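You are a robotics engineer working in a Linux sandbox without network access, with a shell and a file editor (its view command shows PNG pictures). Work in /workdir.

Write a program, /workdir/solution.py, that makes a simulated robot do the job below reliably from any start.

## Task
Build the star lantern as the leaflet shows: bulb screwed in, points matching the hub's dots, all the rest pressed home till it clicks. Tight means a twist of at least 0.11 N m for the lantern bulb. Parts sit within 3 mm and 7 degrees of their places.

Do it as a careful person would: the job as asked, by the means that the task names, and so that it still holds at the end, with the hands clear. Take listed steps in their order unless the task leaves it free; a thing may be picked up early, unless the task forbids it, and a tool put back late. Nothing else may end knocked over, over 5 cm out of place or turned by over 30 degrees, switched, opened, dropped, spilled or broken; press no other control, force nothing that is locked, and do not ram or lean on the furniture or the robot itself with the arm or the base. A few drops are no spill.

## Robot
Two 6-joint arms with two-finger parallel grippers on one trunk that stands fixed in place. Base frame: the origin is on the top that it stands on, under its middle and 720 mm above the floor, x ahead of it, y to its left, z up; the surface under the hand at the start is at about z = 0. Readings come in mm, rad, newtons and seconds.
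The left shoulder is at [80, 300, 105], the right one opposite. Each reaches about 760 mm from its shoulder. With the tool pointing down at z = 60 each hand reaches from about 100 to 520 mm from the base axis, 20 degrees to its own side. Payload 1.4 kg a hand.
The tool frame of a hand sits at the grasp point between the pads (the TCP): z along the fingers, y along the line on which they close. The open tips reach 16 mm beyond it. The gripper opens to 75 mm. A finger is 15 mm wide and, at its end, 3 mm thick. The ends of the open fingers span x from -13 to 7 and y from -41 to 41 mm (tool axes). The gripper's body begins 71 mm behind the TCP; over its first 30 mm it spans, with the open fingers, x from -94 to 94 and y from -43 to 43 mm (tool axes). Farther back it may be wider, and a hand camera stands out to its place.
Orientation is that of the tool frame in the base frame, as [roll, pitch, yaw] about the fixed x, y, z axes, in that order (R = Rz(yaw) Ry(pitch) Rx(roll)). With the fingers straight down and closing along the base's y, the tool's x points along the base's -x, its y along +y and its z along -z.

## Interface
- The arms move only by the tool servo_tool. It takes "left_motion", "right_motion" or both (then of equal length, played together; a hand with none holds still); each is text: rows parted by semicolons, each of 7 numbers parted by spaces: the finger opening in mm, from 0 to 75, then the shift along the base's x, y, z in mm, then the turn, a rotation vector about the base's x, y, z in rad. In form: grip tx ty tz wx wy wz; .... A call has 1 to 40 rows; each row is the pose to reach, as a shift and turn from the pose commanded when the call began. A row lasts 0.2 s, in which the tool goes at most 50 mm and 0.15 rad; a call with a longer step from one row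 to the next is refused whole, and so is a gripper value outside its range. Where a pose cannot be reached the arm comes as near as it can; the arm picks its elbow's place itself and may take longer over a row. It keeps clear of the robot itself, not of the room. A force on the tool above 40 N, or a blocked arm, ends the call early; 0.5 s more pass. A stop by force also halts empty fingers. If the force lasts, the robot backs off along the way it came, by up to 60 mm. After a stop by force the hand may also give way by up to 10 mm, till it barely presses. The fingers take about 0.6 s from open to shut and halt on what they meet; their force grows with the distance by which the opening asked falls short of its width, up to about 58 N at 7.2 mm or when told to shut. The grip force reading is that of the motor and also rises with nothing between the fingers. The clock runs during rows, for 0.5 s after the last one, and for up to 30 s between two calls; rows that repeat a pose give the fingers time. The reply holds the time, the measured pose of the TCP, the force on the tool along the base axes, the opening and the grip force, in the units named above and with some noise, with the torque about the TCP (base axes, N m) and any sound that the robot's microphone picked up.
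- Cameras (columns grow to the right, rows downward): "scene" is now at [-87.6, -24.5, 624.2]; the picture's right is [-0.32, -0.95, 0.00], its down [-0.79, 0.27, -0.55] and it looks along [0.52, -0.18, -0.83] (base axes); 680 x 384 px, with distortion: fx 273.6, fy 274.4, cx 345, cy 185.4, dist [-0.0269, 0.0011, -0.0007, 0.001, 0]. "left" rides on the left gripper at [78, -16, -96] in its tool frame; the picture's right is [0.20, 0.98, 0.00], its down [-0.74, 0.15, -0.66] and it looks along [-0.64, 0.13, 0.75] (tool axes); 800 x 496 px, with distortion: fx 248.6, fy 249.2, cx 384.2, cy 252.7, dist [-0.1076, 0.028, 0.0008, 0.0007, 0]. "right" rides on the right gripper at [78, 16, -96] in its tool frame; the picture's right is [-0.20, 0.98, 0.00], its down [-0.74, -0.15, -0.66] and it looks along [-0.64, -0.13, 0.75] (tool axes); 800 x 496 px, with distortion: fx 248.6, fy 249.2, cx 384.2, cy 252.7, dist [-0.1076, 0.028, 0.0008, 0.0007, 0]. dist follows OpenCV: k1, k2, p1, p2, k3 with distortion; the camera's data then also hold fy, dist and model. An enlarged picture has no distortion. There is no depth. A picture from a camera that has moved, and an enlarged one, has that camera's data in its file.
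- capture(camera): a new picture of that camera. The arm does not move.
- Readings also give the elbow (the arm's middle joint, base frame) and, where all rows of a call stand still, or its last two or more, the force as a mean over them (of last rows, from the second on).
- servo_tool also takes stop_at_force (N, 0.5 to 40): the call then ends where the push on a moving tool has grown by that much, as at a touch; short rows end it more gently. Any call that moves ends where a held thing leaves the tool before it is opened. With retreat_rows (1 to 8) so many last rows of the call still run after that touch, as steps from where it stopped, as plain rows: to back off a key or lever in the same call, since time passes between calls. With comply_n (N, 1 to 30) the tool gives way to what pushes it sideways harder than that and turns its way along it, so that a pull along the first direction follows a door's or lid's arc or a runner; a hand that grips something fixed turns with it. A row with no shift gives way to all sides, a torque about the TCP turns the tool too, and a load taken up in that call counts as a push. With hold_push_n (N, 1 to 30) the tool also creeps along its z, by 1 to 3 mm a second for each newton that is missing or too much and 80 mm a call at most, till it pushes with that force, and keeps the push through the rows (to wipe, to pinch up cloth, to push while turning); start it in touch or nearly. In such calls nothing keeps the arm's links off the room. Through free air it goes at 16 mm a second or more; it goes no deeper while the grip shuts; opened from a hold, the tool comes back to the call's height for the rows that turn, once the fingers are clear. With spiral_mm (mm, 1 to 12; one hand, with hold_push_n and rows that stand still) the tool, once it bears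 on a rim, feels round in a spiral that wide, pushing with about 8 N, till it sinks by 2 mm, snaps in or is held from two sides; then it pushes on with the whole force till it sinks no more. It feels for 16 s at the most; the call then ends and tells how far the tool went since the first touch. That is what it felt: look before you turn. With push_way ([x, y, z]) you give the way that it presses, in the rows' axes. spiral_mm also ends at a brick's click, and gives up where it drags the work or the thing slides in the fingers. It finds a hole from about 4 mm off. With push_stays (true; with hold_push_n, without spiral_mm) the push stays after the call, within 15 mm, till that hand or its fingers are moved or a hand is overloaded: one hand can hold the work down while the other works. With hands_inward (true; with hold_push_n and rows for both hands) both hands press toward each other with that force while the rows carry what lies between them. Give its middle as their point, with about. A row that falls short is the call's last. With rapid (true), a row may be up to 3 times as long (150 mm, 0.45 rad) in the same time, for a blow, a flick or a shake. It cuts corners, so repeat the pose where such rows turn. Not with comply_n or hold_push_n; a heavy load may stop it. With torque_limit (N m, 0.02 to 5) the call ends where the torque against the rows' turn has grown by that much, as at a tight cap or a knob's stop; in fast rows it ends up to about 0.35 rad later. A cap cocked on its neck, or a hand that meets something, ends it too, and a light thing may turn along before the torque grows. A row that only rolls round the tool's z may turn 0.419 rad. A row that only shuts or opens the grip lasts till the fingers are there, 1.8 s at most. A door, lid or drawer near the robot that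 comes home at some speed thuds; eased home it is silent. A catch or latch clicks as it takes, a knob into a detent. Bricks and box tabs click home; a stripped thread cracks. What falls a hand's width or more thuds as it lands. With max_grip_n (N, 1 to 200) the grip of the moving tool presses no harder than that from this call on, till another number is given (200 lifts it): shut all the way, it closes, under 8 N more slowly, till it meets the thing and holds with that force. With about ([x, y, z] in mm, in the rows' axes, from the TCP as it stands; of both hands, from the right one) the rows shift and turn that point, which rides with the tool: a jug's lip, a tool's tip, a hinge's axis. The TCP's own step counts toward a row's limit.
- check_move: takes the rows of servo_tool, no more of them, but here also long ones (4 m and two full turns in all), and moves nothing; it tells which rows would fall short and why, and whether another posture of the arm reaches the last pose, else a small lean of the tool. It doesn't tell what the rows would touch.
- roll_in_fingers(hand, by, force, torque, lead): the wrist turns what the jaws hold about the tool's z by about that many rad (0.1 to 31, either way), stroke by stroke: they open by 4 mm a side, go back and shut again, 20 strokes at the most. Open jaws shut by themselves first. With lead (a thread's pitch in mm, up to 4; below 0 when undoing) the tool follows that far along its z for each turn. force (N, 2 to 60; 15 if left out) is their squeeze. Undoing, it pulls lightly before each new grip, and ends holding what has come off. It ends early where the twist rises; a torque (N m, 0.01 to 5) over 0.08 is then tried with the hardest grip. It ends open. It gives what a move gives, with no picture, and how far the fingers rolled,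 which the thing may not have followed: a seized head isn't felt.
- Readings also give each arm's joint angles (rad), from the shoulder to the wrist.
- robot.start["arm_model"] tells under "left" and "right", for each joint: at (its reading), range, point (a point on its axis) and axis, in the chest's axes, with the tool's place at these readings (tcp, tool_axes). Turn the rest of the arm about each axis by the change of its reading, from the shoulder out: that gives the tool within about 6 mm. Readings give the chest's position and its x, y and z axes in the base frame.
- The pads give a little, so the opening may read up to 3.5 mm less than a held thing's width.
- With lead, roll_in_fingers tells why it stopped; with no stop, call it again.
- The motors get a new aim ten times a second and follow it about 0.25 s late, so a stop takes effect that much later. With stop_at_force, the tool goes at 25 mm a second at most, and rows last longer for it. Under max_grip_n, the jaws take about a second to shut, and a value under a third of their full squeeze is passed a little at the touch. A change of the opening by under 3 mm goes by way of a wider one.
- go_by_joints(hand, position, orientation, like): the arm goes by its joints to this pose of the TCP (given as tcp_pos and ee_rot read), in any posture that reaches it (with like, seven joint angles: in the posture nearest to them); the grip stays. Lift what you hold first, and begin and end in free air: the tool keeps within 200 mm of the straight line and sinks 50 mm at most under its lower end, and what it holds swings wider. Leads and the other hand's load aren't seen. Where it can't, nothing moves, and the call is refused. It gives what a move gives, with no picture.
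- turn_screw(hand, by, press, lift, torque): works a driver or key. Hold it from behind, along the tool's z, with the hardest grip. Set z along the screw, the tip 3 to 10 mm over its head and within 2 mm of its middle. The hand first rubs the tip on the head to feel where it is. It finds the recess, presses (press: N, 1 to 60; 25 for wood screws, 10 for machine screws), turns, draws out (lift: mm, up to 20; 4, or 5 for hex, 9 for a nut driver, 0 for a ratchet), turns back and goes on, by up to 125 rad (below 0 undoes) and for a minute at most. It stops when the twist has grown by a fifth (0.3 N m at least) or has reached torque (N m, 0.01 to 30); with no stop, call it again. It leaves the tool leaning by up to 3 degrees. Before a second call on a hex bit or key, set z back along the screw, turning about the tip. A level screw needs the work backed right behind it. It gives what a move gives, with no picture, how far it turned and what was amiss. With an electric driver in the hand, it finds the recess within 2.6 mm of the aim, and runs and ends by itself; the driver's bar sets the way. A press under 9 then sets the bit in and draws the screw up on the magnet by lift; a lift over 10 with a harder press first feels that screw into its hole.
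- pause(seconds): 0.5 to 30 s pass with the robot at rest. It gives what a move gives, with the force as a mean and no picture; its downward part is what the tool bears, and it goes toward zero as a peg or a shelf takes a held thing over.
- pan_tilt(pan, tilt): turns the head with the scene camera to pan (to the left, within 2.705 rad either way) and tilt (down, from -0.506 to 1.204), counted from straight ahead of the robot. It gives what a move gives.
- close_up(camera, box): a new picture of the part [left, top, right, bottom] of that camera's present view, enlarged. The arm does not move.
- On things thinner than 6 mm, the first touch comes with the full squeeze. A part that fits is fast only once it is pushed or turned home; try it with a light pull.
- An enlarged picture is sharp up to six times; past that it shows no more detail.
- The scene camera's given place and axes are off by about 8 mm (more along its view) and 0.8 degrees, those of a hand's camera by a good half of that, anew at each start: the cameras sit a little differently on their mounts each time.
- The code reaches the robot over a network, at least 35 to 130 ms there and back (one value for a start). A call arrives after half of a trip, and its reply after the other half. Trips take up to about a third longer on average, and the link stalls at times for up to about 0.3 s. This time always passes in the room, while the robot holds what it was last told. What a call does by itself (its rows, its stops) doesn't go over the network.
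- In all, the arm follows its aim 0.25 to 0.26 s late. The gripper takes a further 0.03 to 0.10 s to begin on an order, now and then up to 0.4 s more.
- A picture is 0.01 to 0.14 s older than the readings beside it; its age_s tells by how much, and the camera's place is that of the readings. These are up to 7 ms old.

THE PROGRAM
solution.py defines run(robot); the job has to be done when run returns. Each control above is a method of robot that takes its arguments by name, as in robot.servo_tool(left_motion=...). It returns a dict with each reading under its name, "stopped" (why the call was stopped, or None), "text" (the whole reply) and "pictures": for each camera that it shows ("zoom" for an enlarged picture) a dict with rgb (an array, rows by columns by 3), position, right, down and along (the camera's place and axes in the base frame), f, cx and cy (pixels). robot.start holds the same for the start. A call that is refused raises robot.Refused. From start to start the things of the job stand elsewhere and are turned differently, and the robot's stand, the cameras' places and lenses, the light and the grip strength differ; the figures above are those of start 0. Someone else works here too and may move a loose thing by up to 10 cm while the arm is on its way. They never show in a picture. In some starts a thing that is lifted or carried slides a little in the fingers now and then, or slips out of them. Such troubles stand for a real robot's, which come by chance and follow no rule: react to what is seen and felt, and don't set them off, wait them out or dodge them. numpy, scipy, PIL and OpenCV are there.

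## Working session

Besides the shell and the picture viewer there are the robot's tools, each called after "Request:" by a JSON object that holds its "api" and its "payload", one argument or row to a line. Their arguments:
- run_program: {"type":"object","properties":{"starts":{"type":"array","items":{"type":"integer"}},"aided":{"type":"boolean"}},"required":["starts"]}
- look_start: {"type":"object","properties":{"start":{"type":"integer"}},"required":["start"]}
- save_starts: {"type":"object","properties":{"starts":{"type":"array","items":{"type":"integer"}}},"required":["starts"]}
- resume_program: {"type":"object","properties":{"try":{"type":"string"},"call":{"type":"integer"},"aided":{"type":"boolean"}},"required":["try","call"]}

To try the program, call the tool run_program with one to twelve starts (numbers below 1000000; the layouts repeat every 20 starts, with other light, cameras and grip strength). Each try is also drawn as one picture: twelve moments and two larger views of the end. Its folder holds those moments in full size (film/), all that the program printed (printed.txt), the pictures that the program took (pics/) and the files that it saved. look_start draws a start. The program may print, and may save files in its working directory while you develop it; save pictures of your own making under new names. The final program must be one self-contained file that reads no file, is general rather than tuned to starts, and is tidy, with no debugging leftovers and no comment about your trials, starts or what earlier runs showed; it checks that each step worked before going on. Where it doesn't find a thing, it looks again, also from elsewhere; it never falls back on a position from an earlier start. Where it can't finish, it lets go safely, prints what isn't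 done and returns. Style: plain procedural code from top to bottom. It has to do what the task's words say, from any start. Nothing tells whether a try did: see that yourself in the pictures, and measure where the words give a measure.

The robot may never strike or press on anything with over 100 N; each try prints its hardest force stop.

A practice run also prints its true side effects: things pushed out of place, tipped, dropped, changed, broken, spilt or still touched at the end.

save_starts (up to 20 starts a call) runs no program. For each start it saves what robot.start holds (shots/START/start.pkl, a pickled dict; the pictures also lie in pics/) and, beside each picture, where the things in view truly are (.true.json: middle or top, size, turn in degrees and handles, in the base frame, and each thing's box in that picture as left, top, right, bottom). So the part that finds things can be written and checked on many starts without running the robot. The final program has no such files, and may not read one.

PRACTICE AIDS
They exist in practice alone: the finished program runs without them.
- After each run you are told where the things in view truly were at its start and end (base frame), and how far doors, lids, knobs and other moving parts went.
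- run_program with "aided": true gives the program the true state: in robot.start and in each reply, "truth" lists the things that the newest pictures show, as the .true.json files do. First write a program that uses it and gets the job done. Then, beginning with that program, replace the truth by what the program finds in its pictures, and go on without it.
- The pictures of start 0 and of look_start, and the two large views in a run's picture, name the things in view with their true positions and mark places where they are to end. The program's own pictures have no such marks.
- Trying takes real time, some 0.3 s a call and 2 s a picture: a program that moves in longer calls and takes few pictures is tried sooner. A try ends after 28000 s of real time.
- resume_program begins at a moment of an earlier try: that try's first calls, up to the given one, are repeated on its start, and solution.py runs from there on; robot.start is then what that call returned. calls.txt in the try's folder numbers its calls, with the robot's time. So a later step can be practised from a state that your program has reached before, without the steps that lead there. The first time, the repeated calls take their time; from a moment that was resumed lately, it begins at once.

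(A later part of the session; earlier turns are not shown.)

```bash
cd /workdir/dev; cat g_skills.py
```

```text
from f_plan import *
# ---------------------------------------------------------------- going places

def held_part(job, hand):
    return next((part for part in job["parts"] if part["state"] == "held" and part["hand"] == hand), None)


def miss(job, hand, T):
    """How far the fingertips are from where T wants them, a turn counting as it would at 40 mm."""
    now = tool(job, hand)
    return norm(apply(now, [0, 0, 12]) - apply(T, [0, 0, 12])) + 40 * norm(turn_of(T @ inv(now)))


def move_to(job, hand, T, grip=None, tolerance=2.0, tries=1, mm=25.0):
    """Goes straight to T, and makes up for what is missing so many times."""
    path = line_to(job, hand, T)
    if path is None or not glide(job, hand, path, grip, mm):
        return False
    for _ in range(tries):
        if not tolerance < miss(job, hand, T) < 12 or not glide(job, hand, path[-1:]):
            break
    dbg_note("moved, off by", (tool(job, hand)[:3, 3] - T[:3, 3]).round(1), np.degrees(turn_of(tool(job, hand) @ inv(T))).round(1))
    return miss(job, hand, T) < 8


def rise(job, hand, height, grip=None):
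    path = line_to(job, hand, raised(job, hand, tool(job, hand), height))
    return path is not None and glide(job, hand, path, grip, 20.0)


def way_out(T):
    """Upward, as far as that lies along the pads of a tool at T."""
    return unit(UP - T[2, 1] * T[:3, 1])


def draw_back(job, hand, height=45):
    """Takes the open fingers off a part."""
    T = tool(job, hand)
    path = line_to(job, hand, shift(*14 * way_out(T)) @ T) if abs(T[2, 1]) > 0.15 else None
    if path is not None:
        glide(job, hand, path, mm=10.0, ease=False)
    rise(job, hand, height - (tool(job, hand) - T)[2, 3])


def travel(job, hand, goal, grip=None):
    """Takes the hand, with what it holds, by a free way to the goal (joint angles)."""
    part = held_part(job, hand)
    load = apply(part["pose"], MESH[part["kind"]]["points"]) if part else np.zeros((0, 3))
    path = None if goal is None or joint_room(goal) < 0 else route(job, hand, goal, height_map(job, hand), load)
    if path is None or not glide(job, hand, path, grip):
        dbg_note("no way", hand, goal, path is None)
        return False
    if np.abs(joints(job, hand) - goal).max() > 0.025:
        dbg_note("late", (joints(job, hand) - goal).round(3))
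        glide(job, hand, [goal])
    return np.abs(joints(job, hand) - goal).max() < 0.06


def park(job, hand):
    goal = job[hand]["parking"]
    return np.abs(joints(job, hand) - goal).max() < 0.08 or travel(job, hand, goal)


def call_on(job, hand):
    """Gets the other hand out of this one's way."""
    return park(job, HANDS[hand == "left"])


# ---------------------------------------------------------------- calibrating and searching

def star_mesh(job):
    return join(HUB, *(moved(MESH[part["kind"]], part["pose"]) for part in job["parts"] if part["state"] == "mounted"))


def find_hub(job):
    balance(job, scene_view(job, (350, -30, 0), 420))
    for place in ((330, -130), (330, 130), (330, -330), (330, 330), (200, 0), (480, 0)):
        for pose in find_in(job, scene_view(job, (*place, 0), 640), "hub"):
            view = look(job, "scene", pose[:3, 3], 80)
            fits = [fit_resting(job, view, "hub", pose @ spin("z", 72 * k), ()) for k in range(5)]
            pose, _, known = max(fits, key=lambda fit: fit[1])
            job["cal"][HUB_PLACE] = *pose[:2, 3], math.radians(yaw_of(pose))
            job["hub_found"] = True
            pose, _, known = refit(view, HUB, pose, 15, 1)
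            learn_from_hub(job, view, inv(view["pose"]) @ pose, known)
            return True
    return False


def sight_fingers(job, hand):
    """Learns how the hand's camera sits, from where it sees the fingers."""
    mesh, half = finger_mesh(gap(job, hand)), gap(job, hand) / 2
    view = look(job, hand, apply(tool(job, hand), [[x, y, z] for x, z in ((0, 16), (7, -30)) for y in (-half, half)]), 18)
    to_camera = inv(view["pose"]) @ tool(job, hand)
    guesses = [frame(np.array(offset)) @ to_camera for offset in [(0, 0, 0)] + [(x, y, 0) for x in (-4, 4) for y in (-4, 4)]]
    stiff = spread(8, 0.8)
    seen, quality, known = max((fit_pose(view, mesh, T, stiff, (30, 16, 8, 4), prior=to_camera) for T in guesses), key=lambda fit: fit[1])
    dbg_fit(view, mesh, seen, (), quality)
    if quality > 0.3:
        learn(job, view, lambda cal: inv(camera_pose(view, cal)) @ true_tool(hand, view["joints"], cal), seen, known, False)
    dbg_note("fingers", hand, "%.2f" % quality, job["cal"][SEAT[hand]][:3].round(1), np.degrees(job["cal"][SEAT[hand]][3:]).round(2))
    return quality > 0.3


def sight_hub(job, hand):
    """Learns the arm's errors from where its camera sees the hub."""
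    H = hub_pose(job["cal"])
    view = look(job, hand, H[:3, 3], 95)
    covers = robot_cover(job, view) if view else []
    for _, pose in match(view, "hub", [H], 50, covers, level=False) if view else ():
        pose, quality, known = refit(view, HUB, pose, 10, 4, covers, (24, 14, 7, 4))
        dbg_note("hub", hand, "%.2f" % quality, (pose[:3, 3] - H[:3, 3]).round(1), np.degrees(turn_of(pose @ inv(H))).round(1))
        if quality > 0.45:
            learn_from_hub(job, view, inv(view["pose"]) @ pose, known)
            return True
    return False


def viewpoint(job, hand, place, bearing, lean, back):
    """Joint angles from which the hand's camera sees a place from behind the fingers. bearing counts from the way in
    which the place lies from the shoulder; the hand stays back by so much, or by more if it can't reach."""
    heights = height_map(job, hand)
    way = place[:2] - shoulder(hand)[:2]
    heading = math.degrees(math.atan2(way[1], way[0]))
    for short in (*range(0, 300, 20), *range(-20, -120, -20)):
        T = (shift(place[0], place[1], 115) @ spin("z", heading) @ shift(-short) @ spin("y", -lean) @ spin("z", bearing) @
             shift(-back) @ DOWN)
        q = true_joints(hand, T, job["cal"])
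        points = apply(T, gripper_points(hand, 75, 75, 25))
        if joint_room(q) > 0.08 and off_upper_arm(hand, q, points) > 40 and clearance(heights, np.vstack([points, arm_points(hand, q)])) > 15:
            return q
    return None


def calibrate(job, hand):
    call_on(job, hand)
    sights = 0
    for k, (bearing, lean, back) in enumerate(((0, 20, 40), (60, 10, 20), (-60, 10, 20), (0, 0, 150), (-25, 30, 0), (25, 5, 80))):
        if sights < 4 and travel(job, hand, viewpoint(job, hand, hub_pose(job["cal"])[:3, 3], bearing, lean, back), 70):
            if not sights:
                balance(job, look(job, hand, hub_pose(job["cal"])[:3, 3], 95))
            if k < 2 or not job[hand]["seen"]:
                job[hand]["seen"] |= sight_fingers(job, hand)
            sights += sight_hub(job, hand)
    return sights >= 2 and job[hand]["seen"]


def all_found(job, kinds):
    return not any(missing(job, kind) > 0 for kind in kinds)


def look_round(job, kinds, places):
    for x, y in places:
        if not all_found(job, kinds):
            take_stock(job, scene_view(job, apply(hub_pose(job["cal"]), [x, y, 0]), 620))


def search(job, kinds):
    """Looks over the table, with the head and then with each hand on two arcs round its shoulder, till no part of these
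    kinds is missing."""
    for hand in HANDS:
        park(job, hand)
    look_round(job, kinds, ((90, -170), (90, 230), (-170, -170), (-170, 230), (0, -430), (0, 470), (-250, -450), (280, 330)))
    arcs = [(390, inward) for inward in (-85, -60, -35, -10, 15, 40)] + [(190, inward) for inward in (60, 20, -20, -60, -100)]
    for bearing in (0, 50, -50):
        for hand in HANDS[::-1]:
            for radius, inward in arcs:
                place = apply(shift(*shoulder(hand)) @ spin("z", MIRROR[hand] * inward), [radius, 0, 0])
                if not all_found(job, kinds) and call_on(job, hand) and travel(job, hand, viewpoint(job, hand, place, bearing, 0, 0), 75):
                    take_stock(job, look(job, hand, apply(tool(job, hand), [-10, 0, 105]), 190))
    return all_found(job, kinds)


# ---------------------------------------------------------------- taking a part and putting it down

SQUEEZE = 30


def forget(job, part):
    job["parts"] = [other for other in job["parts"] if other is not part]
    return False


def sight_loose(job, hand, part):
    """Finds a loose part anew with a hand's camera. One that is not near its place any more is forgotten."""
    kind, old = part["kind"], part["pose"]
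    place = middle_of(kind, old)
    view = look(job, hand, place, RADIUS[kind] + 22)
    sure, pose = recognise(job, view, kind, place, 20, part) if view else (0, None)
    if sure < 0.43:
        view = look(job, hand, place, RADIUS[kind] + 130)
        pose = next(find_in(job, view, kind, part), None) if view else None
    if pose is None:
        job["mirages"].append((kind, place))
        return forget(job, part)
    part["pose"] = unspun(kind, old, pose)
    for other in doubles(job, kind, middle_of(kind, pose), part):
        if other["state"] == "loose":
            forget(job, other)
    return True


def take(job, part, grasp):
    """Grips a loose part and lifts it. Gives False if it isn't in the hand; what was seen of it is then noted."""
    hand, kind = grasp["hand"], part["kind"]
    above = raised(job, hand, shift(*(way_out(grasp["goal"]) - UP) * 20) @ grasp["goal"], 55)
    there = call_on(job, hand) and travel(job, hand, true_joints(hand, above, job["cal"]), grasp["opening"])
    if not (there and sight_loose(job, hand, part)):
        job["failures"].append((hand, grasp["goal"]))
        return False
    anew = best_grasps(job, kind, settled(job, part), {hand: height_map(job, hand, part)},
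                       lambda other: other["hold"] is grasp["hold"]).get((hand, grasp["key"]))
    dbg_note("seen from above", kind, anew and ((anew["goal"] - grasp["goal"])[:3, 3].round(1), np.degrees(turn_of(anew["goal"] @ inv(grasp["goal"]))).round(1), anew["lean"], round(anew["cost"], 1), round(grasp["cost"], 1)))
    if (not anew or anew["cost"] > grasp["cost"] + 6 or norm(turn_of(anew["goal"] @ inv(grasp["goal"]))) > 0.35 or
            norm((anew["goal"] - grasp["goal"])[:3, 3]) > 25):
        job["failures"].append((hand, grasp["goal"]))
        return False
    goal, opening = anew["goal"], anew["opening"]
    hold = inv(settled(job, part)) @ goal
    out = way_out(goal)
    top = ((apply(settled(job, part), MESH[kind]["points"]) - apply(goal, [0, 0, 16])) @ out).max()
    for k, height in enumerate((np.clip(top + 4, 12, 24), 0, 0, 0)):
        if not move_to(job, hand, shift(*height * out) @ part["pose"] @ hold, opening, tries=2, mm=25.0 if height else 8.0):
            break
        view = look(job, hand, middle_of(kind, part["pose"]), RADIUS[kind] + 8)
        fits = [fit_resting(job, view, kind, shift(*step * view["pose"][:3, 1]) @ part["pose"], robot_cover(job, view), (20, 10, 5), 3.0)
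                for step in (0, -2.5, 2.5) if view]
        pose, quality, _ = max(fits, key=lambda fit: fit[1] + 0.03 * (fit is fits[0]), default=(None, 0, 0))
        if quality < (0.5 if kind == "battery" else 0.3):
            break
        part["pose"] = unspun(kind, part["pose"], pose)
        off = apply(inv(tool(job, hand)) @ shift(*height * out) @ part["pose"] @ hold, grasp["centre"]) - grasp["centre"]
        dbg_note("approach", round(height), "quality %.2f" % quality, "off", off.round(1))
        if height == 0 and (np.abs(off) < np.array([1.8, 2.4, 1.1]) + 0.6 * k).all():
            return grip(job, hand, part, grasp)
    job["failures"].append((hand, grasp["goal"]))
    draw_back(job, hand)
    return False


def push(job, part):
    """Pushes a point to where it can be gripped better, and tells whether that was tried."""
    way = plan_push(job, part)
    if way is None:
        return False
    hand, pusher, way = way
    start = settled(job, part) @ pusher
    job["failures"].append((hand, start))
    there = call_on(job, hand) and travel(job, hand, true_joints(hand, raised(job, hand, start, 55), job["cal"]), 40)
    if there and sight_loose(job, hand, part) and norm((settled(job, part) @ pusher - start)[:3, 3]) < 12:
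        start = settled(job, part) @ pusher
        set_grip(job, hand, 0, max_grip_n=12)
        if move_to(job, hand, shift(z=22) @ start) and move_to(job, hand, start, mm=10.0):
            move_to(job, hand, shift(*way) @ start, tries=0, mm=4.0)
            move_to(job, hand, shift(*way - 8 * unit(way)) @ start, tries=0)
            part["pose"] = shift(*way * 0.6) @ part["pose"]
        rise(job, hand, 70)
        set_grip(job, hand, 60)
        sight_loose(job, hand, part)
    return True


def grip(job, hand, part, grasp):
    kind, opening = part["kind"], job[hand]["grip"]
    origin, seen = (part["pose"], tool(job, hand), opening), inv(tool(job, hand)) @ part["pose"]
    set_grip(job, hand, 0, max_grip_n=SQUEEZE)
    dbg_note("gripped", kind, gap(job, hand), job["reading"][hand + "_grasp_force"])
    if not -3.5 < gap(job, hand) - grasp["width"] < 1.8:
        set_grip(job, hand, opening)
        job["failures"].append((hand, grasp["goal"]))
        draw_back(job, hand)
        return False
    centre = apply(grasp["hold"], grasp["centre"])
    at = apply(seen, centre)
    if grasp["axis"] is None:
        turn = turn_between(seen[:3, :3] @ grasp["hold"][:3, 1], [0, 1, 0])
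    else:
        axis = seen[:3, :3] @ grasp["axis"]
        turn = turn_between(axis, axis * [1, 0, 1])
    part.update(state="held", hand=hand, pose=shift(y=-at[1]) @ turned(seen, turn, at), centre=centre, width=gap(job, hand),
                gripped_at=at * [1, 0, 1], origin=origin, opening=opening)
    rise(job, hand, 45)
    return check_hold(job, part, first=True)


def still_held(job, part):
    """Whether the fingers still have the part; if not, they open and it is forgotten."""
    if gap(job, part["hand"]) > part["width"] - 3.5:
        return True
    dbg_note("LOST", part["kind"], gap(job, part["hand"]))
    set_grip(job, part["hand"], part["opening"])
    return forget(job, part)


def centred(view, T, part, pose, share):
    """A held part's pose, moved along the line of sight by a share of the way to where it is midway between the pads."""
    at = apply(pose, part["centre"])
    ray = unit(at - view["pose"][:3, 3])
    way = np.clip(-apply(inv(T), at)[1] / (ray @ T[:3, 1]), -7, 7)
    return shift(*ray * way * share * (0.3 if part["kind"] == "tassel" else 1)) @ pose


def sight_held(job, view, part, covers=(), first=False):
    """Finds how the part sits in the fingers. After the first time it is taken to stay so, unless it has plainly slid
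    down between the pads or swung about them."""
    kind, T = part["kind"], tool(job, part["hand"])
    mesh = EDGES[kind]
    pose = old = T @ part["pose"]
    at = apply(old, part["centre"])
    covers = robot_cover(job, view) + list(covers)
    ray = unit(at - view["pose"][:3, 3])
    if first:
        for share in (0.8, 0.5):
            pose, quality, _ = refit(view, mesh, pose, (1.5, 0.6, 1.2), (1.2, 4, 1.2), covers, (20, 10, 5), T, part["centre"], old)
            pose = centred(view, T, part, pose, share)
    else:
        quality = refit(view, mesh, old, 0.15, 0.2, covers, (4,), T, part["centre"])[1]
    if first or quality < 0.8 * part["quality"]:
        axes = turned(T, turn_between(T[:3, 2], -way_out(T)), at)
        guesses = [turned(old, T[:3, 1] * a, at) for a in np.radians([0, -8, 8, -16, 16, -28, 28])]
        kept, least = pose, quality + (0.03 if first else 0.1)
        nudged = [shift(*step * view["pose"][:3, 1]) @ turned(old, T[:3, 1] * a, at) for step, a in ((0, 0), (-2, 0), (2, 0), (1.5, 0.1), (-1.5, -0.1))]
        for guess in nudged + [guess for _, guess in match(view, kind, guesses, 15, covers, level=False)[:4]]:
            prior = shift(*(at - apply(guess, part["centre"]))) @ guess
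            slid, better, _ = refit(view, mesh, guess, (1, 0.5, 4), (1.2, 6, 1.2), covers, (24, 12, 6, 4), axes, part["centre"], prior)
            plain = np.linalg.norm(np.cross(apply(slid, mesh["points"]) - apply(kept, mesh["points"]), ray), axis=1).max() > 1.3
            across, _, outward = apply(inv(T) @ slid, part["centre"]) - part["gripped_at"]
            if plain and better > least and abs(across) < 8.5 and -7.5 < outward < 14:
                pose, quality, least = centred(view, T, part, slid, 0.6), better, better
    change = inv(T) @ pose @ inv(part["pose"])
    dbg_note("held", kind, "%.2f" % quality, (apply(change, apply(inv(T), at)) - apply(inv(T), at)).round(1), np.degrees(turn_of(change)).round(1))
    part.update(pose=inv(T) @ unspun(kind, old, pose), quality=quality if first else part["quality"])


def check_hold(job, part, first=False):
    if not still_held(job, part):
        return False
    sight_held(job, look(job, part["hand"], apply(pose_of(job, part), MESH[part["kind"]]["points"]), 10), part, first=first)
    return True


def carry(job, part, T, height):
    """Takes the held part to where the tool is so high above T."""
    hand = part["hand"]
    arrived = travel(job, hand, true_joints(hand, raised(job, hand, T, height), job["cal"]))
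    if not arrived and still_held(job, part):
        arrived = travel(job, hand, true_joints(hand, raised(job, hand, T, height), job["cal"]))
    return still_held(job, part) and arrived


def relax(job, hand):
    """Stops pushing."""
    bear_on(job, hand, [(tool(job, hand), 0 * UP, 3)], UP)


def let_go(job, part, opening):
    hand = part["hand"]
    relax(job, hand)
    part.update(state="loose", pose=pose_of(job, part))
    set_grip(job, hand, opening)
    draw_back(job, hand)


def set_down(job, part, T, opening):
    """Lowers the held part from above the tool's pose T till it bears on the ground, and lets go."""
    hand = part["hand"]
    move_to(job, hand, shift(z=5) @ T)
    bear_on(job, hand, [(T, 0 * UP, 3), (shift(z=-2) @ T, -1.2 * UP, 5)], apply(part["pose"], part["centre"]))
    let_go(job, part, opening)
    sight_loose(job, hand, part)


def put_down(job, part, goal, planned, opening):
    """Sets the held part down so that it rests at the goal, or with the tool as planned where the arm can't do that."""
    def aim():
        T = goal @ inv(part["pose"])
        return T if joint_room(true_joints(part["hand"], T, job["cal"])) > 0.03 else planned

    if carry(job, part, aim(), 40) and check_hold(job, part):
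        set_down(job, part, aim(), opening)


def put_back(job, part):
    """Sets the held part down where it was taken; failing that, right under the hand."""
    put_down(job, part, *part["origin"])
    if held_part(job, part["hand"]):
        points = apply(pose_of(job, part), MESH[part["kind"]]["points"])
        set_down(job, part, shift(z=-max(0.0, clearance(height_map(job, part["hand"]), points))) @ tool(job, part["hand"]), part["opening"])
```

```bash
cd /workdir/dev; cat h_main.py; cat hooks.py
```

```text
from g2_mount import *
# ---------------------------------------------------------------- the job

def loose_parts(job, kind=None):
    return [part for part in job["parts"] if part["state"] == "loose" and kind in (None, part["kind"])]


def distance(part, other):
    """The gap between two loose parts."""
    a, b = [apply(one["pose"], MESH[one["kind"]]["points"]) for one in (part, other)]
    return math.inf if part is other else np.linalg.norm(a[:, None] - b, axis=2).min()


def look_closer(job, part):
    """Has the nearer hand look at a part for which there seems to be no way."""
    place = middle_of(part["kind"], part["pose"])
    hand = min(HANDS, key=lambda arm: norm(place - shoulder(arm)))
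    part["looks"] = part.get("looks", 0) + 1
    bearing = 35 if math.dist(place[:2], shoulder(hand)[:2]) > 170 else 85
    if call_on(job, hand) and travel(job, hand, viewpoint(job, hand, place, bearing * (-1) ** part["looks"], 10, 30)):
        sight_loose(job, hand, part)


def next_move(job, kind, seat):
    """The plan for what has to be moved next: a part that is in the way, else one of the kind for the seat, else a
    neighbour that keeps the fingers from it."""
    own = loose_parts(job, kind)
    hindering = [part for part in loose_parts(job) if in_the_way(job, part, kind, seat)]
    if len(hindering) == 1 and hindering[0]["kind"] == kind:
        own, hindering = hindering, []
    for part in hindering:
        way = plan(job, part, dict(STEPS)[part["kind"]], aside=True)
        if way:
            return way
    way = min(filter(None, (plan(job, part, seat) for part in own)), key=lambda way: way["cost"], default=None)
    if way or not all(part.get("looks") for part in own):
        return way
    apart = [(min(distance(part, other) for part in own), other) for other in loose_parts(job) if other["kind"] != kind or len(own) > 1]
    neighbours = [other for mm, other in sorted(apart, key=lambda pair: pair[0]) if mm < 40]
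    return next(filter(None, (plan(job, other, dict(STEPS)[other["kind"]], aside=True) for other in neighbours)), None)


def fit_step(job, kind, seat):
    """Does one step of the leaflet."""
    for _ in range(30):
        if not loose_parts(job, kind) and not search(job, [kind]) and not loose_parts(job, kind):
            return False
        way = next_move(job, kind, seat)
        awkward = "point" in kind and (way is None or way["pick"]["cost"] > 13)
        if awkward and any(push(job, part) for part in loose_parts(job, kind)):
            continue
        if way is None:
            dbg_note("NO PLAN", kind, [(middle_of(kind, part["pose"]).round(), part["pose"][2, :3].round(2)) for part in loose_parts(job, kind)])
            if min(part.get("looks", 0) for part in loose_parts(job, kind)) > 1:
                return False
            for part in loose_parts(job, kind):
                look_closer(job, part)
            continue
        part, pick, put = way["part"], way["pick"], way["put"]
        dbg_note("PLAN", part["kind"], pick["hand"], pick["key"], pick["lean"], "%.1f" % way["cost"], way["mounts"], put["part"][:3, 3].round(), put["part"][2, :3].round(1))
        if not take(job, part, pick):
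            continue
        symmetry = put["hold"] @ inv(pick["hold"])
        if not way["mounts"]:
            put_down(job, part, put["part"] @ symmetry, put["goal"], put["opening"])
        elif mount(job, part, put, seat @ symmetry):
            part.update(state="mounted", pose=seat, seat=seat)
            return kind != "bulb" or any(screw_in(job) for _ in range(3))
        if part["state"] == "jammed":
            return False
        if held_part(job, pick["hand"]) and way["mounts"]:
            put_down(job, part, *plan_rest(job, part, seat))
        if held_part(job, pick["hand"]):
            put_back(job, part)
    return False


def begin(robot):
    start = robot.start
    job = dict(robot=robot, reading=start, clicks=0, cal=np.zeros(41), doubts=first_doubts(), hub_found=False, parts=[],
               failures=[], mirages=[], scene_pose=given_pose(start["pictures"]["scene"]),
               gains={camera: np.ones(3) for camera in start["pictures"]})
    for hand in HANDS:
        job[hand] = dict(grip=min(75.0, gap(job, hand)), lead=np.zeros(6), seen=False,
                         mount=inv(read_pose(start, hand)) @ given_pose(start["pictures"][hand]))
    return job


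def prepare(job):
    if not find_hub(job):
        return "the hub was not found"
    look_round(job, KEY_COLOUR, ((-120, -200), (-120, 230), (-100, -480)))
    parking = {hand: choose_parking(job, hand) for hand in HANDS}
    for hand in HANDS:
        travel(job, hand, parking[hand])
    for hand in HANDS:
        job[hand]["parking"] = parking[hand]
    for hand in HANDS:
        before = hub_pose(job["cal"])
        if not calibrate(job, hand):
            return "the %s hand's camera did not find the hub" % hand
        for part in job["parts"]:
            part["pose"] = hub_pose(job["cal"]) @ inv(before) @ part["pose"]
    search(job, KEY_COLOUR)
    return None


def build(job):
    """Does the leaflet's steps in their order, and tells what is not done."""
    trouble = prepare(job)
    if trouble:
        return trouble
    for number, (kind, seat) in enumerate(STEPS):
        if not fit_step(job, kind, seat):
            return "still to be fitted: " + ", ".join(kind for kind, _ in STEPS[number:])
    return None


def run(robot):
    job = begin(robot)
    try:
        trouble = build(job)
    except robot.Refused as refusal:
        trouble = "the robot refused a call (%s)" % refusal
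    for hand in HANDS:
        if held_part(job, hand):
            put_back(job, held_part(job, hand))
        if "parking" in job[hand]:
            park(job, hand)
    print("Not done: " + trouble if trouble else "The lantern is built.")
import os, pickle, time, traceback
np.set_printoptions(suppress=True, linewidth=200)
DBG = dict(n=0, calls=0, view=None, im=None, t0=time.time(), views=[], job=None, truth=None)
STD = ("time", "stops so far", "left_", "right_", "left joints allow", "right joints allow", "chest", "head pan", "truth")
def dbg_note(*a):
    job = DBG["job"]
    with open("log.txt", "a") as f:
        print("[%d %.0fs p%d]" % (DBG["calls"], job["reading"]["time"] if job else 0, DBG["n"]), *a, file=f)
def dbg_reading(job, reading):
    DBG["job"] = job
    if "left_ft_force" not in reading:
        if "heard" in reading["text"]: dbg_note("TEXT(zoom)", reading["text"][:400])
        return
    extra = [l for l in reading["text"].splitlines() if l.strip() and not l.startswith(STD)]
    if extra or reading.get("stopped"):
        dbg_note("TEXT", reading.get("stopped"), " | ".join(extra)[:400], reading["left_ft_force"], reading["right_ft_force"])
def dbg_flush():
    if DBG["im"] is not None:
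        os.makedirs("ov", exist_ok=True)
        im = DBG["im"]
        if DBG["last"] is not None:
            for mesh, T, covers, q in DBG["last"].values():
                L = outline(DBG["view"], mesh, T, covers, count=300)
                for u in pixels(DBG["view"], apply(T, L["spots"])):
                    cv2.circle(im, tuple(int(round(v * 8)) for v in u), 8, (255, 255, 0) if q > .4 else (0, 0, 255), -1, cv2.LINE_AA, 3)
        cv2.imwrite("ov/%03d.jpg" % DBG["n"], im, [cv2.IMWRITE_JPEG_QUALITY, 85])
        DBG["im"] = None
def dbg_view(job, view, picture):
    dbg_flush()
    DBG.update(job=job, n=DBG["n"] + 1, view=view, im=view["rgb"][..., ::-1].copy(), last={})
    DBG["views"].append(dict({k: v for k, v in view.items() if k not in ("rgb", "tone", "maps")}, n=DBG["n"], calls=DBG["calls"], truth=DBG["truth"], state=pickle.dumps(dbg_state(job))))
def dbg_skip(picture):
    DBG["views"].append(dict(n=-1, camera="scene")); dbg_note("SWAY")
def dbg_state(job):
    return {k: ({a: b for a, b in v.items() if a not in ("pictures", "arm_model", "truth")} if k == "reading" else v) for k, v in job.items() if k != "robot"}
def dbg_fit(view, mesh, T, covers, quality):
    if view is DBG["view"]:
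        key = len(mesh["points"])
        if key not in DBG["last"] or DBG["last"][key][3] < quality:
            DBG["last"][key] = mesh, T, [(m, inv(view["pose"]) @ U) for m, U in covers], quality
def dbg_save():
    pickle.dump(DBG["views"], open("views.pkl", "wb"))
def dbg_checkpoint(job, tag):
    dbg_note("CHECKPOINT", tag, "real %.0f" % (time.time() - DBG["t0"]))
    pickle.dump(dict(dbg_state(job), lens={c: dict(p, rgb=np.zeros(p["rgb"].shape[:2] + (0,), np.uint8)) for c, p in job["robot"].start["pictures"].items()}), open("state_%d.pkl" % DBG["calls"], "wb"))
    dbg_save()
class Counting:
    def __init__(s, robot):
        s._r = robot; s.start = robot.start; s.Refused = robot.Refused
    def __getattr__(s, name):
        def call(**k):
            DBG["calls"] += 1
            r = getattr(s._r, name)(**k)
            if "truth" in r: DBG["truth"] = r["truth"]
            return r
        return call
NAME = {'red star point':'red point','yellow star point':'yellow point','green star point':'green point','lantern bulb':'bulb','short battery':'battery','locking ring':'ring','lantern dome':'dome','tassel':'tassel','hanging loop':'loop'}
def tbulb():
    t = [t for t in DBG["truth"] or [] if "bulb" in t["name"]]
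    return (t[0]["centre"], t[0]["yaw"], t[0]["tilt"]) if t else None
def dbg_state_of(job, part, tag, *more):
    kind = part["kind"]
    off, turn = off_seat(job, part)
    way = more[0] if more else true_seat(job, part)[:3, 0]
    dbg_note("  >>", kind, tag, np.array([off @ way, off @ np.cross(UP, way), off[2] - JOINT[kind][0]]).round(1), turn.round(1), *(np.round(m, 2) for m in more))
def dbg_stock(job):
    for part in job["parts"]:
        dbg_note("STOCK", part["kind"], middle_of(part["kind"], pose_of(job, part)).round(), pose_of(job, part)[2, :3].round(2))
    dbg_note("MISSING", [k for k in KEY_COLOUR if missing(job, k) > 0])
_prepare = prepare
def prepare(job):
    r = _prepare(job); dbg_stock(job); return r
_fit_step = fit_step
def fit_step(job, kind, seat):
    dbg_checkpoint(job, kind)
    t = job["reading"]["time"]
    ok = _fit_step(job, kind, seat)
    dbg_note("STEP", kind, ok, "%.0fs" % (job["reading"]["time"] - t))
    if not ok: print("FAILED", kind)
    return ok or kind == "tassel"
_run = run
def run(robot):
    try:
        robot = Counting(robot)
        (dev_run if "dev_run" in globals() else _run)(robot)
    except Exception:
        dbg_note(traceback.format_exc()); print(traceback.format_exc()[-600:])
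    dbg_flush(); dbg_save(); dbg_note("END real %.0f" % (time.time() - DBG["t0"]))
```

```bash
cd /workdir/runs; grep -c "heard: pop" */log.txt | grep -v ":0"; echo; grep -h "heard" */log.txt | sed 's/.*heard: //; s/\[.*//' | sort | uniq -c
```

```text
016_start11/log.txt:3
016_start7/log.txt:1
020_start36/log.txt:1
026_start115/log.txt:1
026_start116/log.txt:1
026_start119/log.txt:1
034_start318/log.txt:1
034_start324/log.txt:1

      7 pop 
      3 pop | hardest press of base, trunk or arm so far: 33 N | stops so far: 5 
    524 snap 
      2 snap | hardest press of base, trunk or arm so far: 33 N | stops so far: 5 
```

```bash
cd /workdir/runs; for r in 020_start36 026_start115 026_start116 026_start119 016_start7; do echo == $r; grep -B4 -A5 "heard: pop" $r/log.txt | cut -c1-180; done
```

```text
== 020_start36
[638 812s p204]   >> loop felt in [ 0.2 -0.1 -4.6] [ 0.4  0.2 -0.2]
[639 814s p204]   >> loop press 3 clicks 0 [ 0.2  0.  -3.9] [ 0.3 -0.   0. ]
[640 814s p204] TEXT None heard: snap [0.8, 0.1, -0.4] [5.4, 2.6, 12.3]
[640 815s p204]   >> loop press 8 clicks 1 [-0.1  0.3 -6.6] [-0.1 -0.2  0.1]
[641 815s p204] TEXT None heard: pop [-0.2, 0.3, 0.9] [-4.2, -1.4, 5.6]
[645 820s p205] star 0.85 [ 2.7 -1.8 -1.2] [-0.5  0.1 -0.2]
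[645 820s p205] RESULT loop 0.67 0.67 [-0.8 -0.2  2.3] [ 0.5 -0.8  1.9]
[645 820s p205] STEP loop True 28s
[646 824s p205] END real 1752
== 026_start115
[604 783s p205] held loop 0.61 [0. 0. 0.] [ 0. -0. -0.]
[604 783s p205] star 0.56 [1.  2.4 0.1] [-0.8 -0.7  1.3]
[604 783s p205] carrier 0.50 [0.1 0.  0.3]
[604 783s p205]   >> loop felt in [-0.1 -0.  -6. ] [ 1.3  0.8 -1.5]
[606 784s p205] TEXT None heard: pop [0.2, 0.1, 0.1] [6.4, 2.4, 3.5]
[609 788s p206] star 0.84 [ 1.7  2.6 -1.6] [-0.5  0.1  1.4]
[609 788s p206] RESULT loop 0.71 0.71 [-2.   0.2  2.6] [ 0.7 -0.4 -0.9]
[609 788s p206] STEP loop True 27s
[610 792s p206] END real 1954
== 026_start116
[586 822s p191] carrier 0.53 [-0. -0. -0.]
[586 822s p191]   >> loop felt in [ 0.6 -0.2 -5.4] [ 0.3 -0.  -0. ]
[587 822s p191] TEXT None heard: snap [-0.1, -0.1, 0.2] [-2.9, -2.4, 1.3]
[587 823s p191]   >> loop press 3 clicks 1 [ 0.6 -0.3 -5.4] [-0.  -0.2  0.1]
[590 826s p191] TEXT None heard: pop [1.1, 0.0, -0.6] [1.8, -1.0, 1.9]
[592 828s p192] star 0.87 [ 2.   2.1 -1.1] [-0.3  0.1  1.2]
[592 828s p192] RESULT loop 0.66 0.67 [-2.3  0.5  2.8] [ 0.8 -0.5 -2.4]
[592 828s p192] STEP loop True 30s
[593 832s p192] END real 2006
== 026_start119
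[552 766s p193]   >> loop felt in [ 1.2 -0.2 -5.7] [ 0.1 -0.2 -0.7]
[553 768s p193]   >> loop press 3 clicks 0 [ 0.6 -0.1 -6.5] [-0.  -0.1 -0.3]
[554 769s p193]   >> loop press 8 clicks 0 [ 1.2 -0.4 -6.5] [-0.1 -0.2  0.1]
[555 769s p193] TEXT None heard: snap [0.1, -0.1, 0.4] [-4.6, -1.4, 1.8]
[556 771s p193] TEXT None heard: pop [-0.6, -1.6, -0.2] [0.0, -0.1, 1.2]
[558 775s p193] moved, off by [ 1.8  0.2 -0.2] [ 0.2 -0.4 -0.1]
[559 776s p193] higher 4.0 13.0
[560 776s p193] TEXT None heard: snap [0.0, 0.6, 0.6] [7.3, 2.0, 3.1]
[564 781s p194] star 0.81 [ 0.2  2.5 -1. ] [-0.1  0.4  1.4]
[564 781s p194] RESULT loop 0.66 0.60 [-1.   0.3  2. ] [ 1.1 -0.8 -0.1]
== 016_start7
[1043 1252s p496] held loop 0.62 [-0. -0. -0.] [-0. -0. -0.]
[1043 1252s p496] star 0.57 [ 5.1  0.8 -4.3] [0.1 0.3 1.1]
[1043 1252s p496] carrier 0.58 [-0.   0.1  0.1]
[1043 1252s p496]   >> loop felt in [-4.5  0.9 -0.7] [ 0.  -0.5 -1. ]
[1045 1253s p496] TEXT None heard: pop [-0.9, 1.0, -0.4] [-4.8, -1.4, -1.3]
[1048 1257s p497] star 0.82 [-0.4 -4.4 -1.4] [-0.3 -0.3 -1.3]
[1048 1257s p497] RESULT loop 0.70 0.73 [-4.8  0.1  6.6] [-0.3 -1.   1.1]
[1048 1257s p497] STEP loop True 34s
[1049 1261s p497] END real 2482
```

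```bash
cd /workdir/runs; sed -n 505,531p 034_start324/log.txt | cut -c1-200; cat 034_start324/printed.txt | head -20; ls 034_start324; ls 034_start324/film
```

```text
[518 715s p169] moved, off by [-1.5  0.3  0.9] [ 0.1 -0.1  0.1]
[519 715s p170] approach 0 quality 0.78 off [-0.9  0.7  0.6]
[520 717s p170] gripped tassel 13.1 27.2
[522 718s p171] held tassel 0.62 [4.  0.3 0.8] [ -1.2 -14.5  -0. ]
[524 721s p172] held tassel 0.74 [ 0.  0. -0.] [-0.  0.  0.]
[524 721s p172] star 0.49 [-2.1 -1.5 -2.4] [-0.6  0.2  0.1]
[524 721s p172] carrier 0.56 [-0.  -0.  -0.4]
[524 721s p172] CHECKPOINT hover tassel real 1535
[525 722s p172] moved, off by [ 0.3  1.  -0.1] [-0.  -0.2  0.2]
[526 722s p173] held tassel 0.63 [ 0. -0.  0.] [0. 0. 0.]
[526 722s p173] star 0.60 [-0.7  1.1  0.6] [-0.3 -0.2  0.2]
[526 722s p173] carrier 0.65 [-0.  -0.  -0.3]
[528 725s p173] moved, off by [-1.  -0.1  0.9] [ 0.1  0.4 -0.1]
[530 726s p174] held tassel 0.61 [-0. -0. -0.] [ 0. -0. -0.]
[530 726s p174] star 0.60 [-1.   1.5  0.4] [-0.4 -0.4  0. ]
[530 726s p174] carrier 0.63 [-0.   0.  -0.3]
[530 726s p174]   >> tassel touch [-1.2 -0.   0.1] [-11.8   2.2   0.1] [-0.17 -0.98  0.01] 12
[532 731s p175] held tassel 0.66 [ 0. -0. -0.] [ 0. -0. -0.]
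[532 731s p175] star 0.52 [-0.6 -0.   0.1] [-0.3 -0.5  0.2]
[532 731s p175] carrier 0.56 [-0.  0. -0.]
[532 731s p175]   >> tassel felt in [-0.  -0.2 -4.9] [-0.2  0.2 -0.4]
[533 731s p175] TEXT None heard: snap [0.4, -0.8, -0.3] [-3.3, 0.2, 3.7]
[533 732s p175]   >> tassel press 3 clicks 1 [-0.1  0.6 -5.7] [-0.1 -0.2  0. ]
[535 734s p175] TEXT None heard: pop [0.7, -0.8, -0.3] [0.8, -0.3, 1.2]
[538 738s p176] star 0.58 [-0.5  0.8  0.9] [-0.3  0.   0. ]
[538 738s p176] RESULT tassel 0.72 0.70 [0.4 0.3 2.9] [ 2.2 -1.5 -0.1]
[538 738s p176] STEP tassel True 38s
The lantern is built.
calls.txt
film
film.png
log.txt
ov
pics
printed.txt
solution.py
state_151.pkl
state_165.pkl
state_180.pkl
state_195.pkl
state_210.pkl
state_245.pkl
state_258.pkl
state_273.pkl
state_286.pkl
state_326.pkl
state_339.pkl
state_353.pkl
state_366.pkl
state_379.pkl
state_392.pkl
state_412.pkl
state_440.pkl
state_454.pkl
state_466.pkl
state_482.pkl
state_498.pkl
state_512.pkl
state_524.pkl
state_538.pkl
state_549.pkl
state_576.pkl
state_58.pkl
state_69.pkl
views.pkl
00_0s.png
01_41s.png
02_68s.png
03_105s.png
04_152s.png
05_194s.png
06_267s.png
07_336s.png
08_462s.png
09_632s.png
10_711s.png
11_800s.png
```

```bash
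cd /workdir/dev; cat b_kit.py
```

```text
from a_geo import *
# ---------------------------------------------------------------- the kit
# The hub's frame lies under its middle on the board, x toward the red side. A point's frame lies under the middle of
# its broad end, x toward its tip. A tassel's and the loop's lie under the square hole, x away from the star.

BOARD_TOP, BOARD_GREY = 9.0, np.array([69.0, 64.0, 61.0])
FAR_WALL, SIDE_WALL = 372.0, 630.0
LEAFLET, SHIRT = (174.0, -524.0, -98.0), (178.0, -30.0, 175.0)  # behind the board: near edge, right end, left end
SIDE_COLOURS = (RED, GOLD, GREEN, GREEN, GOLD)


def hub_mesh():
    corners = np.radians(36 + 72 * np.arange(5))
    pieces = [prism(61.8 * np.c_[np.cos(corners), np.sin(corners)], 0.7, 5, WHITE),
              lathe([(32, 5), (32, 19.6), (29, 19.6), (29, 5)], WHITE, n=32),
              lathe([(7, 5), (7, 18.3), (5.7, 18.3), (5.7, 5)], METAL, n=16)]
    for s in (-1, 1):
        pieces.append(lathe([(8.7, 5), (8.7, 14.9), (6.3, 14.9), (6.3, 5)], WHITE, n=20, at=shift(y=18.5 * s)))
        for k, colour in enumerate(SIDE_COLOURS):
            pieces.append(moved(disc(45, 22.5 * s, 5.3, 3.55, colour, WHITE), spin("z", 72 * k)))
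            pieces.append(lathe([(3, 5), (3, 11.9), (2, 12.8), (0, 12.8)], WHITE, [2], 10, spin("z", 72 * k) @ shift(41.5, 8 * s)))
    return join(*pieces)


def point_mesh(colour):
    rim = np.array([[0, -27], [13.5, -27], [73.7, -4.9], [73.7, 4.9], [13.5, 27], [0, 27]], float)
    trim = level(rim + 0.36 * np.array([[-1, -1], [0, -1], [1, -1], [1, 1], [0, 1], [-1, 1]]), 15.75)
    apex, ridge = [14, 0, 25.2], [54, 0, 16]
    roof = loft(np.linspace(level(np.array([rim[0], rim[1], ridge[:2], rim[4], rim[5]]), 15.6), np.tile([14, 0, 24.7], (5, 1)), 5), colour)
    roof["crease"][:] = False
    pieces = [prism(rim, 0.1, 15.6, colour, [1]), prism(oblong(-17.5, 0, 16.15), 5.3, 10.85, colour), roof]
    pieces += [disc(-9.4, y, 10.85, 3.3, DARK, colour) for y in (-8, 8)]
    pieces += [wire(trim[k], trim[k - 1], 1, GOLD) for k in range(6)]
    pieces += [wire(trim[k], apex, 1, GOLD) for k in (0, 1, 4, 5)] + [wire(apex, ridge, 1, GOLD)]
    if colour != GOLD:
        pieces.append(loft([level(oblong(64 - half, 64 + half, half), z) for half, z in ((2.5, 15.6), (2.5, 20.6), (1.6, 21.6), (0, 21.6))],
                           GOLD, [2]))
    return join(*pieces)


def eye_mesh():
    outer, inner = oblong(-6.85, 6.85, 6.85), oblong(-2.8, 2.8, 2.8)
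    between = (outer + inner) / 2
    return loft([level(between, 0.4), level(outer, 0.4), level(outer, 9.5), level(inner, 9.5), level(inner, 0.4),
                 level(between, 0.4)], GOLD)


TASSEL_AXIS = shift(z=-4.3) @ spin("y", 90)
TASSEL_ROLL = 62.0  # at which a lying tassel comes to rest on a corner of its eye


def tassel_mesh():
    body = [(0, 14), (4, 14), (6.9, 16), (6.9, 23.3), (6.2, 23.3), (6.2, 26.8), (6, 26.8), (9.8, 37.9), (12.4, 65), (0, 65)]
    return join(eye_mesh(), prism(oblong(6.85, 17.8, 1.85), 1.2, 4.2, GOLD, []),
                lathe(body, [PINK] * 3 + [GOLD] * 3 + [PINK] * 3, [3, 6, 8], 16, TASSEL_AXIS))


def loop_mesh():
    hoop = [(10, 0.8), (12.1, 0.8), (12.1, 3.7), (8.4, 3.7), (8.4, 0.8), (10, 0.8)]
    return join(eye_mesh(), lathe(hoop, GOLD, at=shift(17.5)))


def finger_mesh(gap):
    """Both fingers in the tool's frame, up to where they meet the gripper's body."""
    pieces = []
    for s in (1, -1):
        rings = []
        for z, back, front, thick, inset in ((-58, -75, 8.5, 27, 3), (-40, -51, 8.4, 16.9, 1.6), (-12, -26.5, 7.6, 6.3, 0),
                                             (15, -6.2, 7, 2.2, 0), (16, -4.2, 5, 1.9, 0)):
            section = (np.array([[back, inset], [front, inset], [front, thick], [back, inset + 1.5]]) + [0, gap / 2 + 0.2]) * [1, s]
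            rings.append(level(section[::s], z))
        pieces.append(loft(rings + [np.tile(rings[-1].mean(0), (4, 1))], DARK))
        pieces[-1]["crease"][:] = False
    return join(*pieces)


def board_mesh():
    """The board with the pins round the hub, its cups and its posts, in the hub's frame."""
    pieces = [prism(oblong(-158, 162, 380), -BOARD_TOP, 0, DARK)]
    for k in range(5):
        pieces += [lathe([(3.1, 0), (3.1, 4.8), (0, 4.8)], WOOD, n=8, at=spin("z", 72 * k) @ shift(53.5, y)) for y in (-32, 32)]
    pieces += [lathe([(10, 0), (10, high), (0, high)], WOOD, n=12, at=shift(110, y)) for y, high in ((-190, 12), (-255, 8), (-320, 8))]
    pieces += [moved(prism(oblong(-6, 6, 6), 0, 19, WOOD), shift(-70, y)) for y in (-200, -265)]
    pieces.append(moved(prism(oblong(-17, 17, 6), 0, 15, WOOD), shift(-107, -330)))
    return join(*pieces)


def leaflet_mesh():
    near, right, left = LEAFLET
    ys = np.linspace(left, right, 9)
    section = np.c_[np.repeat([0, 2], len(ys)), np.r_[ys, ys[::-1]]]
    return loft([level(section + [near + 0.36 * z, 0], z) for z in np.linspace(25, 266, 7)], WHITE)


HUB, BOARD, LEAFLET_SHEET = hub_mesh(), board_mesh(), leaflet_mesh()
MESH = {
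    "hub": HUB,
    "bulb": lathe([(0, 0), (2.9, 0), (5, 1.7), (5, 10), (6, 10), (9, 11.8), (9, 25.9), (7.5, 31), (4, 34), (0, 34)],
                  [METAL] * 3 + [WHITE] * 6, [3, 8]),
    "battery": lathe([(0, 0), (5.5, 0), (6, 0.6), (6, 19.6), (6, 27.65), (5.5, 28.3), (2.2, 28.3), (2.2, 29.5), (0, 29.5)],
                     [BLUE] * 3 + [METAL] * 5, [3, 4, 5]),
    "red point": point_mesh(RED),
    "yellow point": point_mesh(GOLD),
    "green point": point_mesh(GREEN),
    "ring": lathe([(40, 0.6), (49.2, 0.6), (49.2, 2.4), (35.6, 2.4), (35.6, 19.4), (32.2, 19.4), (32.2, 0.6), (40, 0.6)],
                  GOLD, [2, 4, 5], 32),
    "dome": join(lathe([(0, 0), (39, 0), (39, 27.2), (36.9, 33.6), (27, 40), (16, 44), (0, 45)], WHITE, [], 32),
                 lathe([(8.7, 43), (8.7, 55.4), (4.7, 59.5), (0, 59.5)], RED, [], 16)),
    "tassel": tassel_mesh(),
    "loop": loop_mesh(),
}
# For fitting edges; those of the bulb's glass are often in deep shade.
EDGES = dict(MESH, bulb=dict(MESH["bulb"], colour=np.full(len(MESH["bulb"]["colour"]), METAL)))
MIDDLE = {kind: (mesh["points"].min(0) + mesh["points"].max(0)) / 2 for kind, mesh in MESH.items()}
RADIUS = {kind: np.linalg.norm(mesh["points"] - MIDDLE[kind], axis=1).max() for kind, mesh in MESH.items()}
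ROUND = ("bulb", "battery", "ring", "dome")


def point_seat(side):
    return spin("z", 72 * side) @ shift(50.8)


# The leaflet's steps in their order, each with its seat in the hub's frame.
STEPS = [("bulb", shift(z=10.5)), ("battery", shift(0, -18.5, 5)), ("battery", shift(0, 18.5, 5)),
         ("red point", point_seat(0)), ("yellow point", point_seat(1)), ("yellow point", point_seat(4)),
         ("green point", point_seat(2)), ("green point", point_seat(3)), ("ring", shift(z=13)), ("dome", shift(z=16.3)),
         ("tassel", point_seat(2) @ shift(64, 0, 16)), ("tassel", point_seat(3) @ shift(64, 0, 16)),
         ("loop", point_seat(0) @ shift(64, 0, 16))]


def resting(kind, attitude):
    """The pose of a part that lies so turned on the level z = 0, with its middle over the origin."""
    x, y, _ = apply(attitude, MIDDLE[kind])
    return shift(-x, -y, -apply(attitude, MESH[kind]["points"])[:, 2].min()) @ attitude


def rolled(roll):
    """The attitude of a lying tassel."""
    return spin("y", -5) @ spin("x", roll)


def roll_of(pose):
    return math.degrees(math.atan2(pose[2, 1], pose[2, 2]))


def ways_to_lie(kind):
    """The poses in which a part may be found: for each attitude a list of them, every 20 degrees round."""
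    attitudes = [np.eye(4)]
    if kind == "tassel":
        attitudes = [rolled(roll) for roll in (0, 70, -70, 180)] + [spin("y", 90)]
    elif kind in ("bulb", "battery"):
        attitudes.append(spin("y", 90))
    return [[resting(kind, spin("z", yaw) @ attitude) for yaw in (range(0, 360, 20) if kind not in ROUND or attitude[2, 2] < 0.5 else [0])]
            for attitude in attitudes]
```

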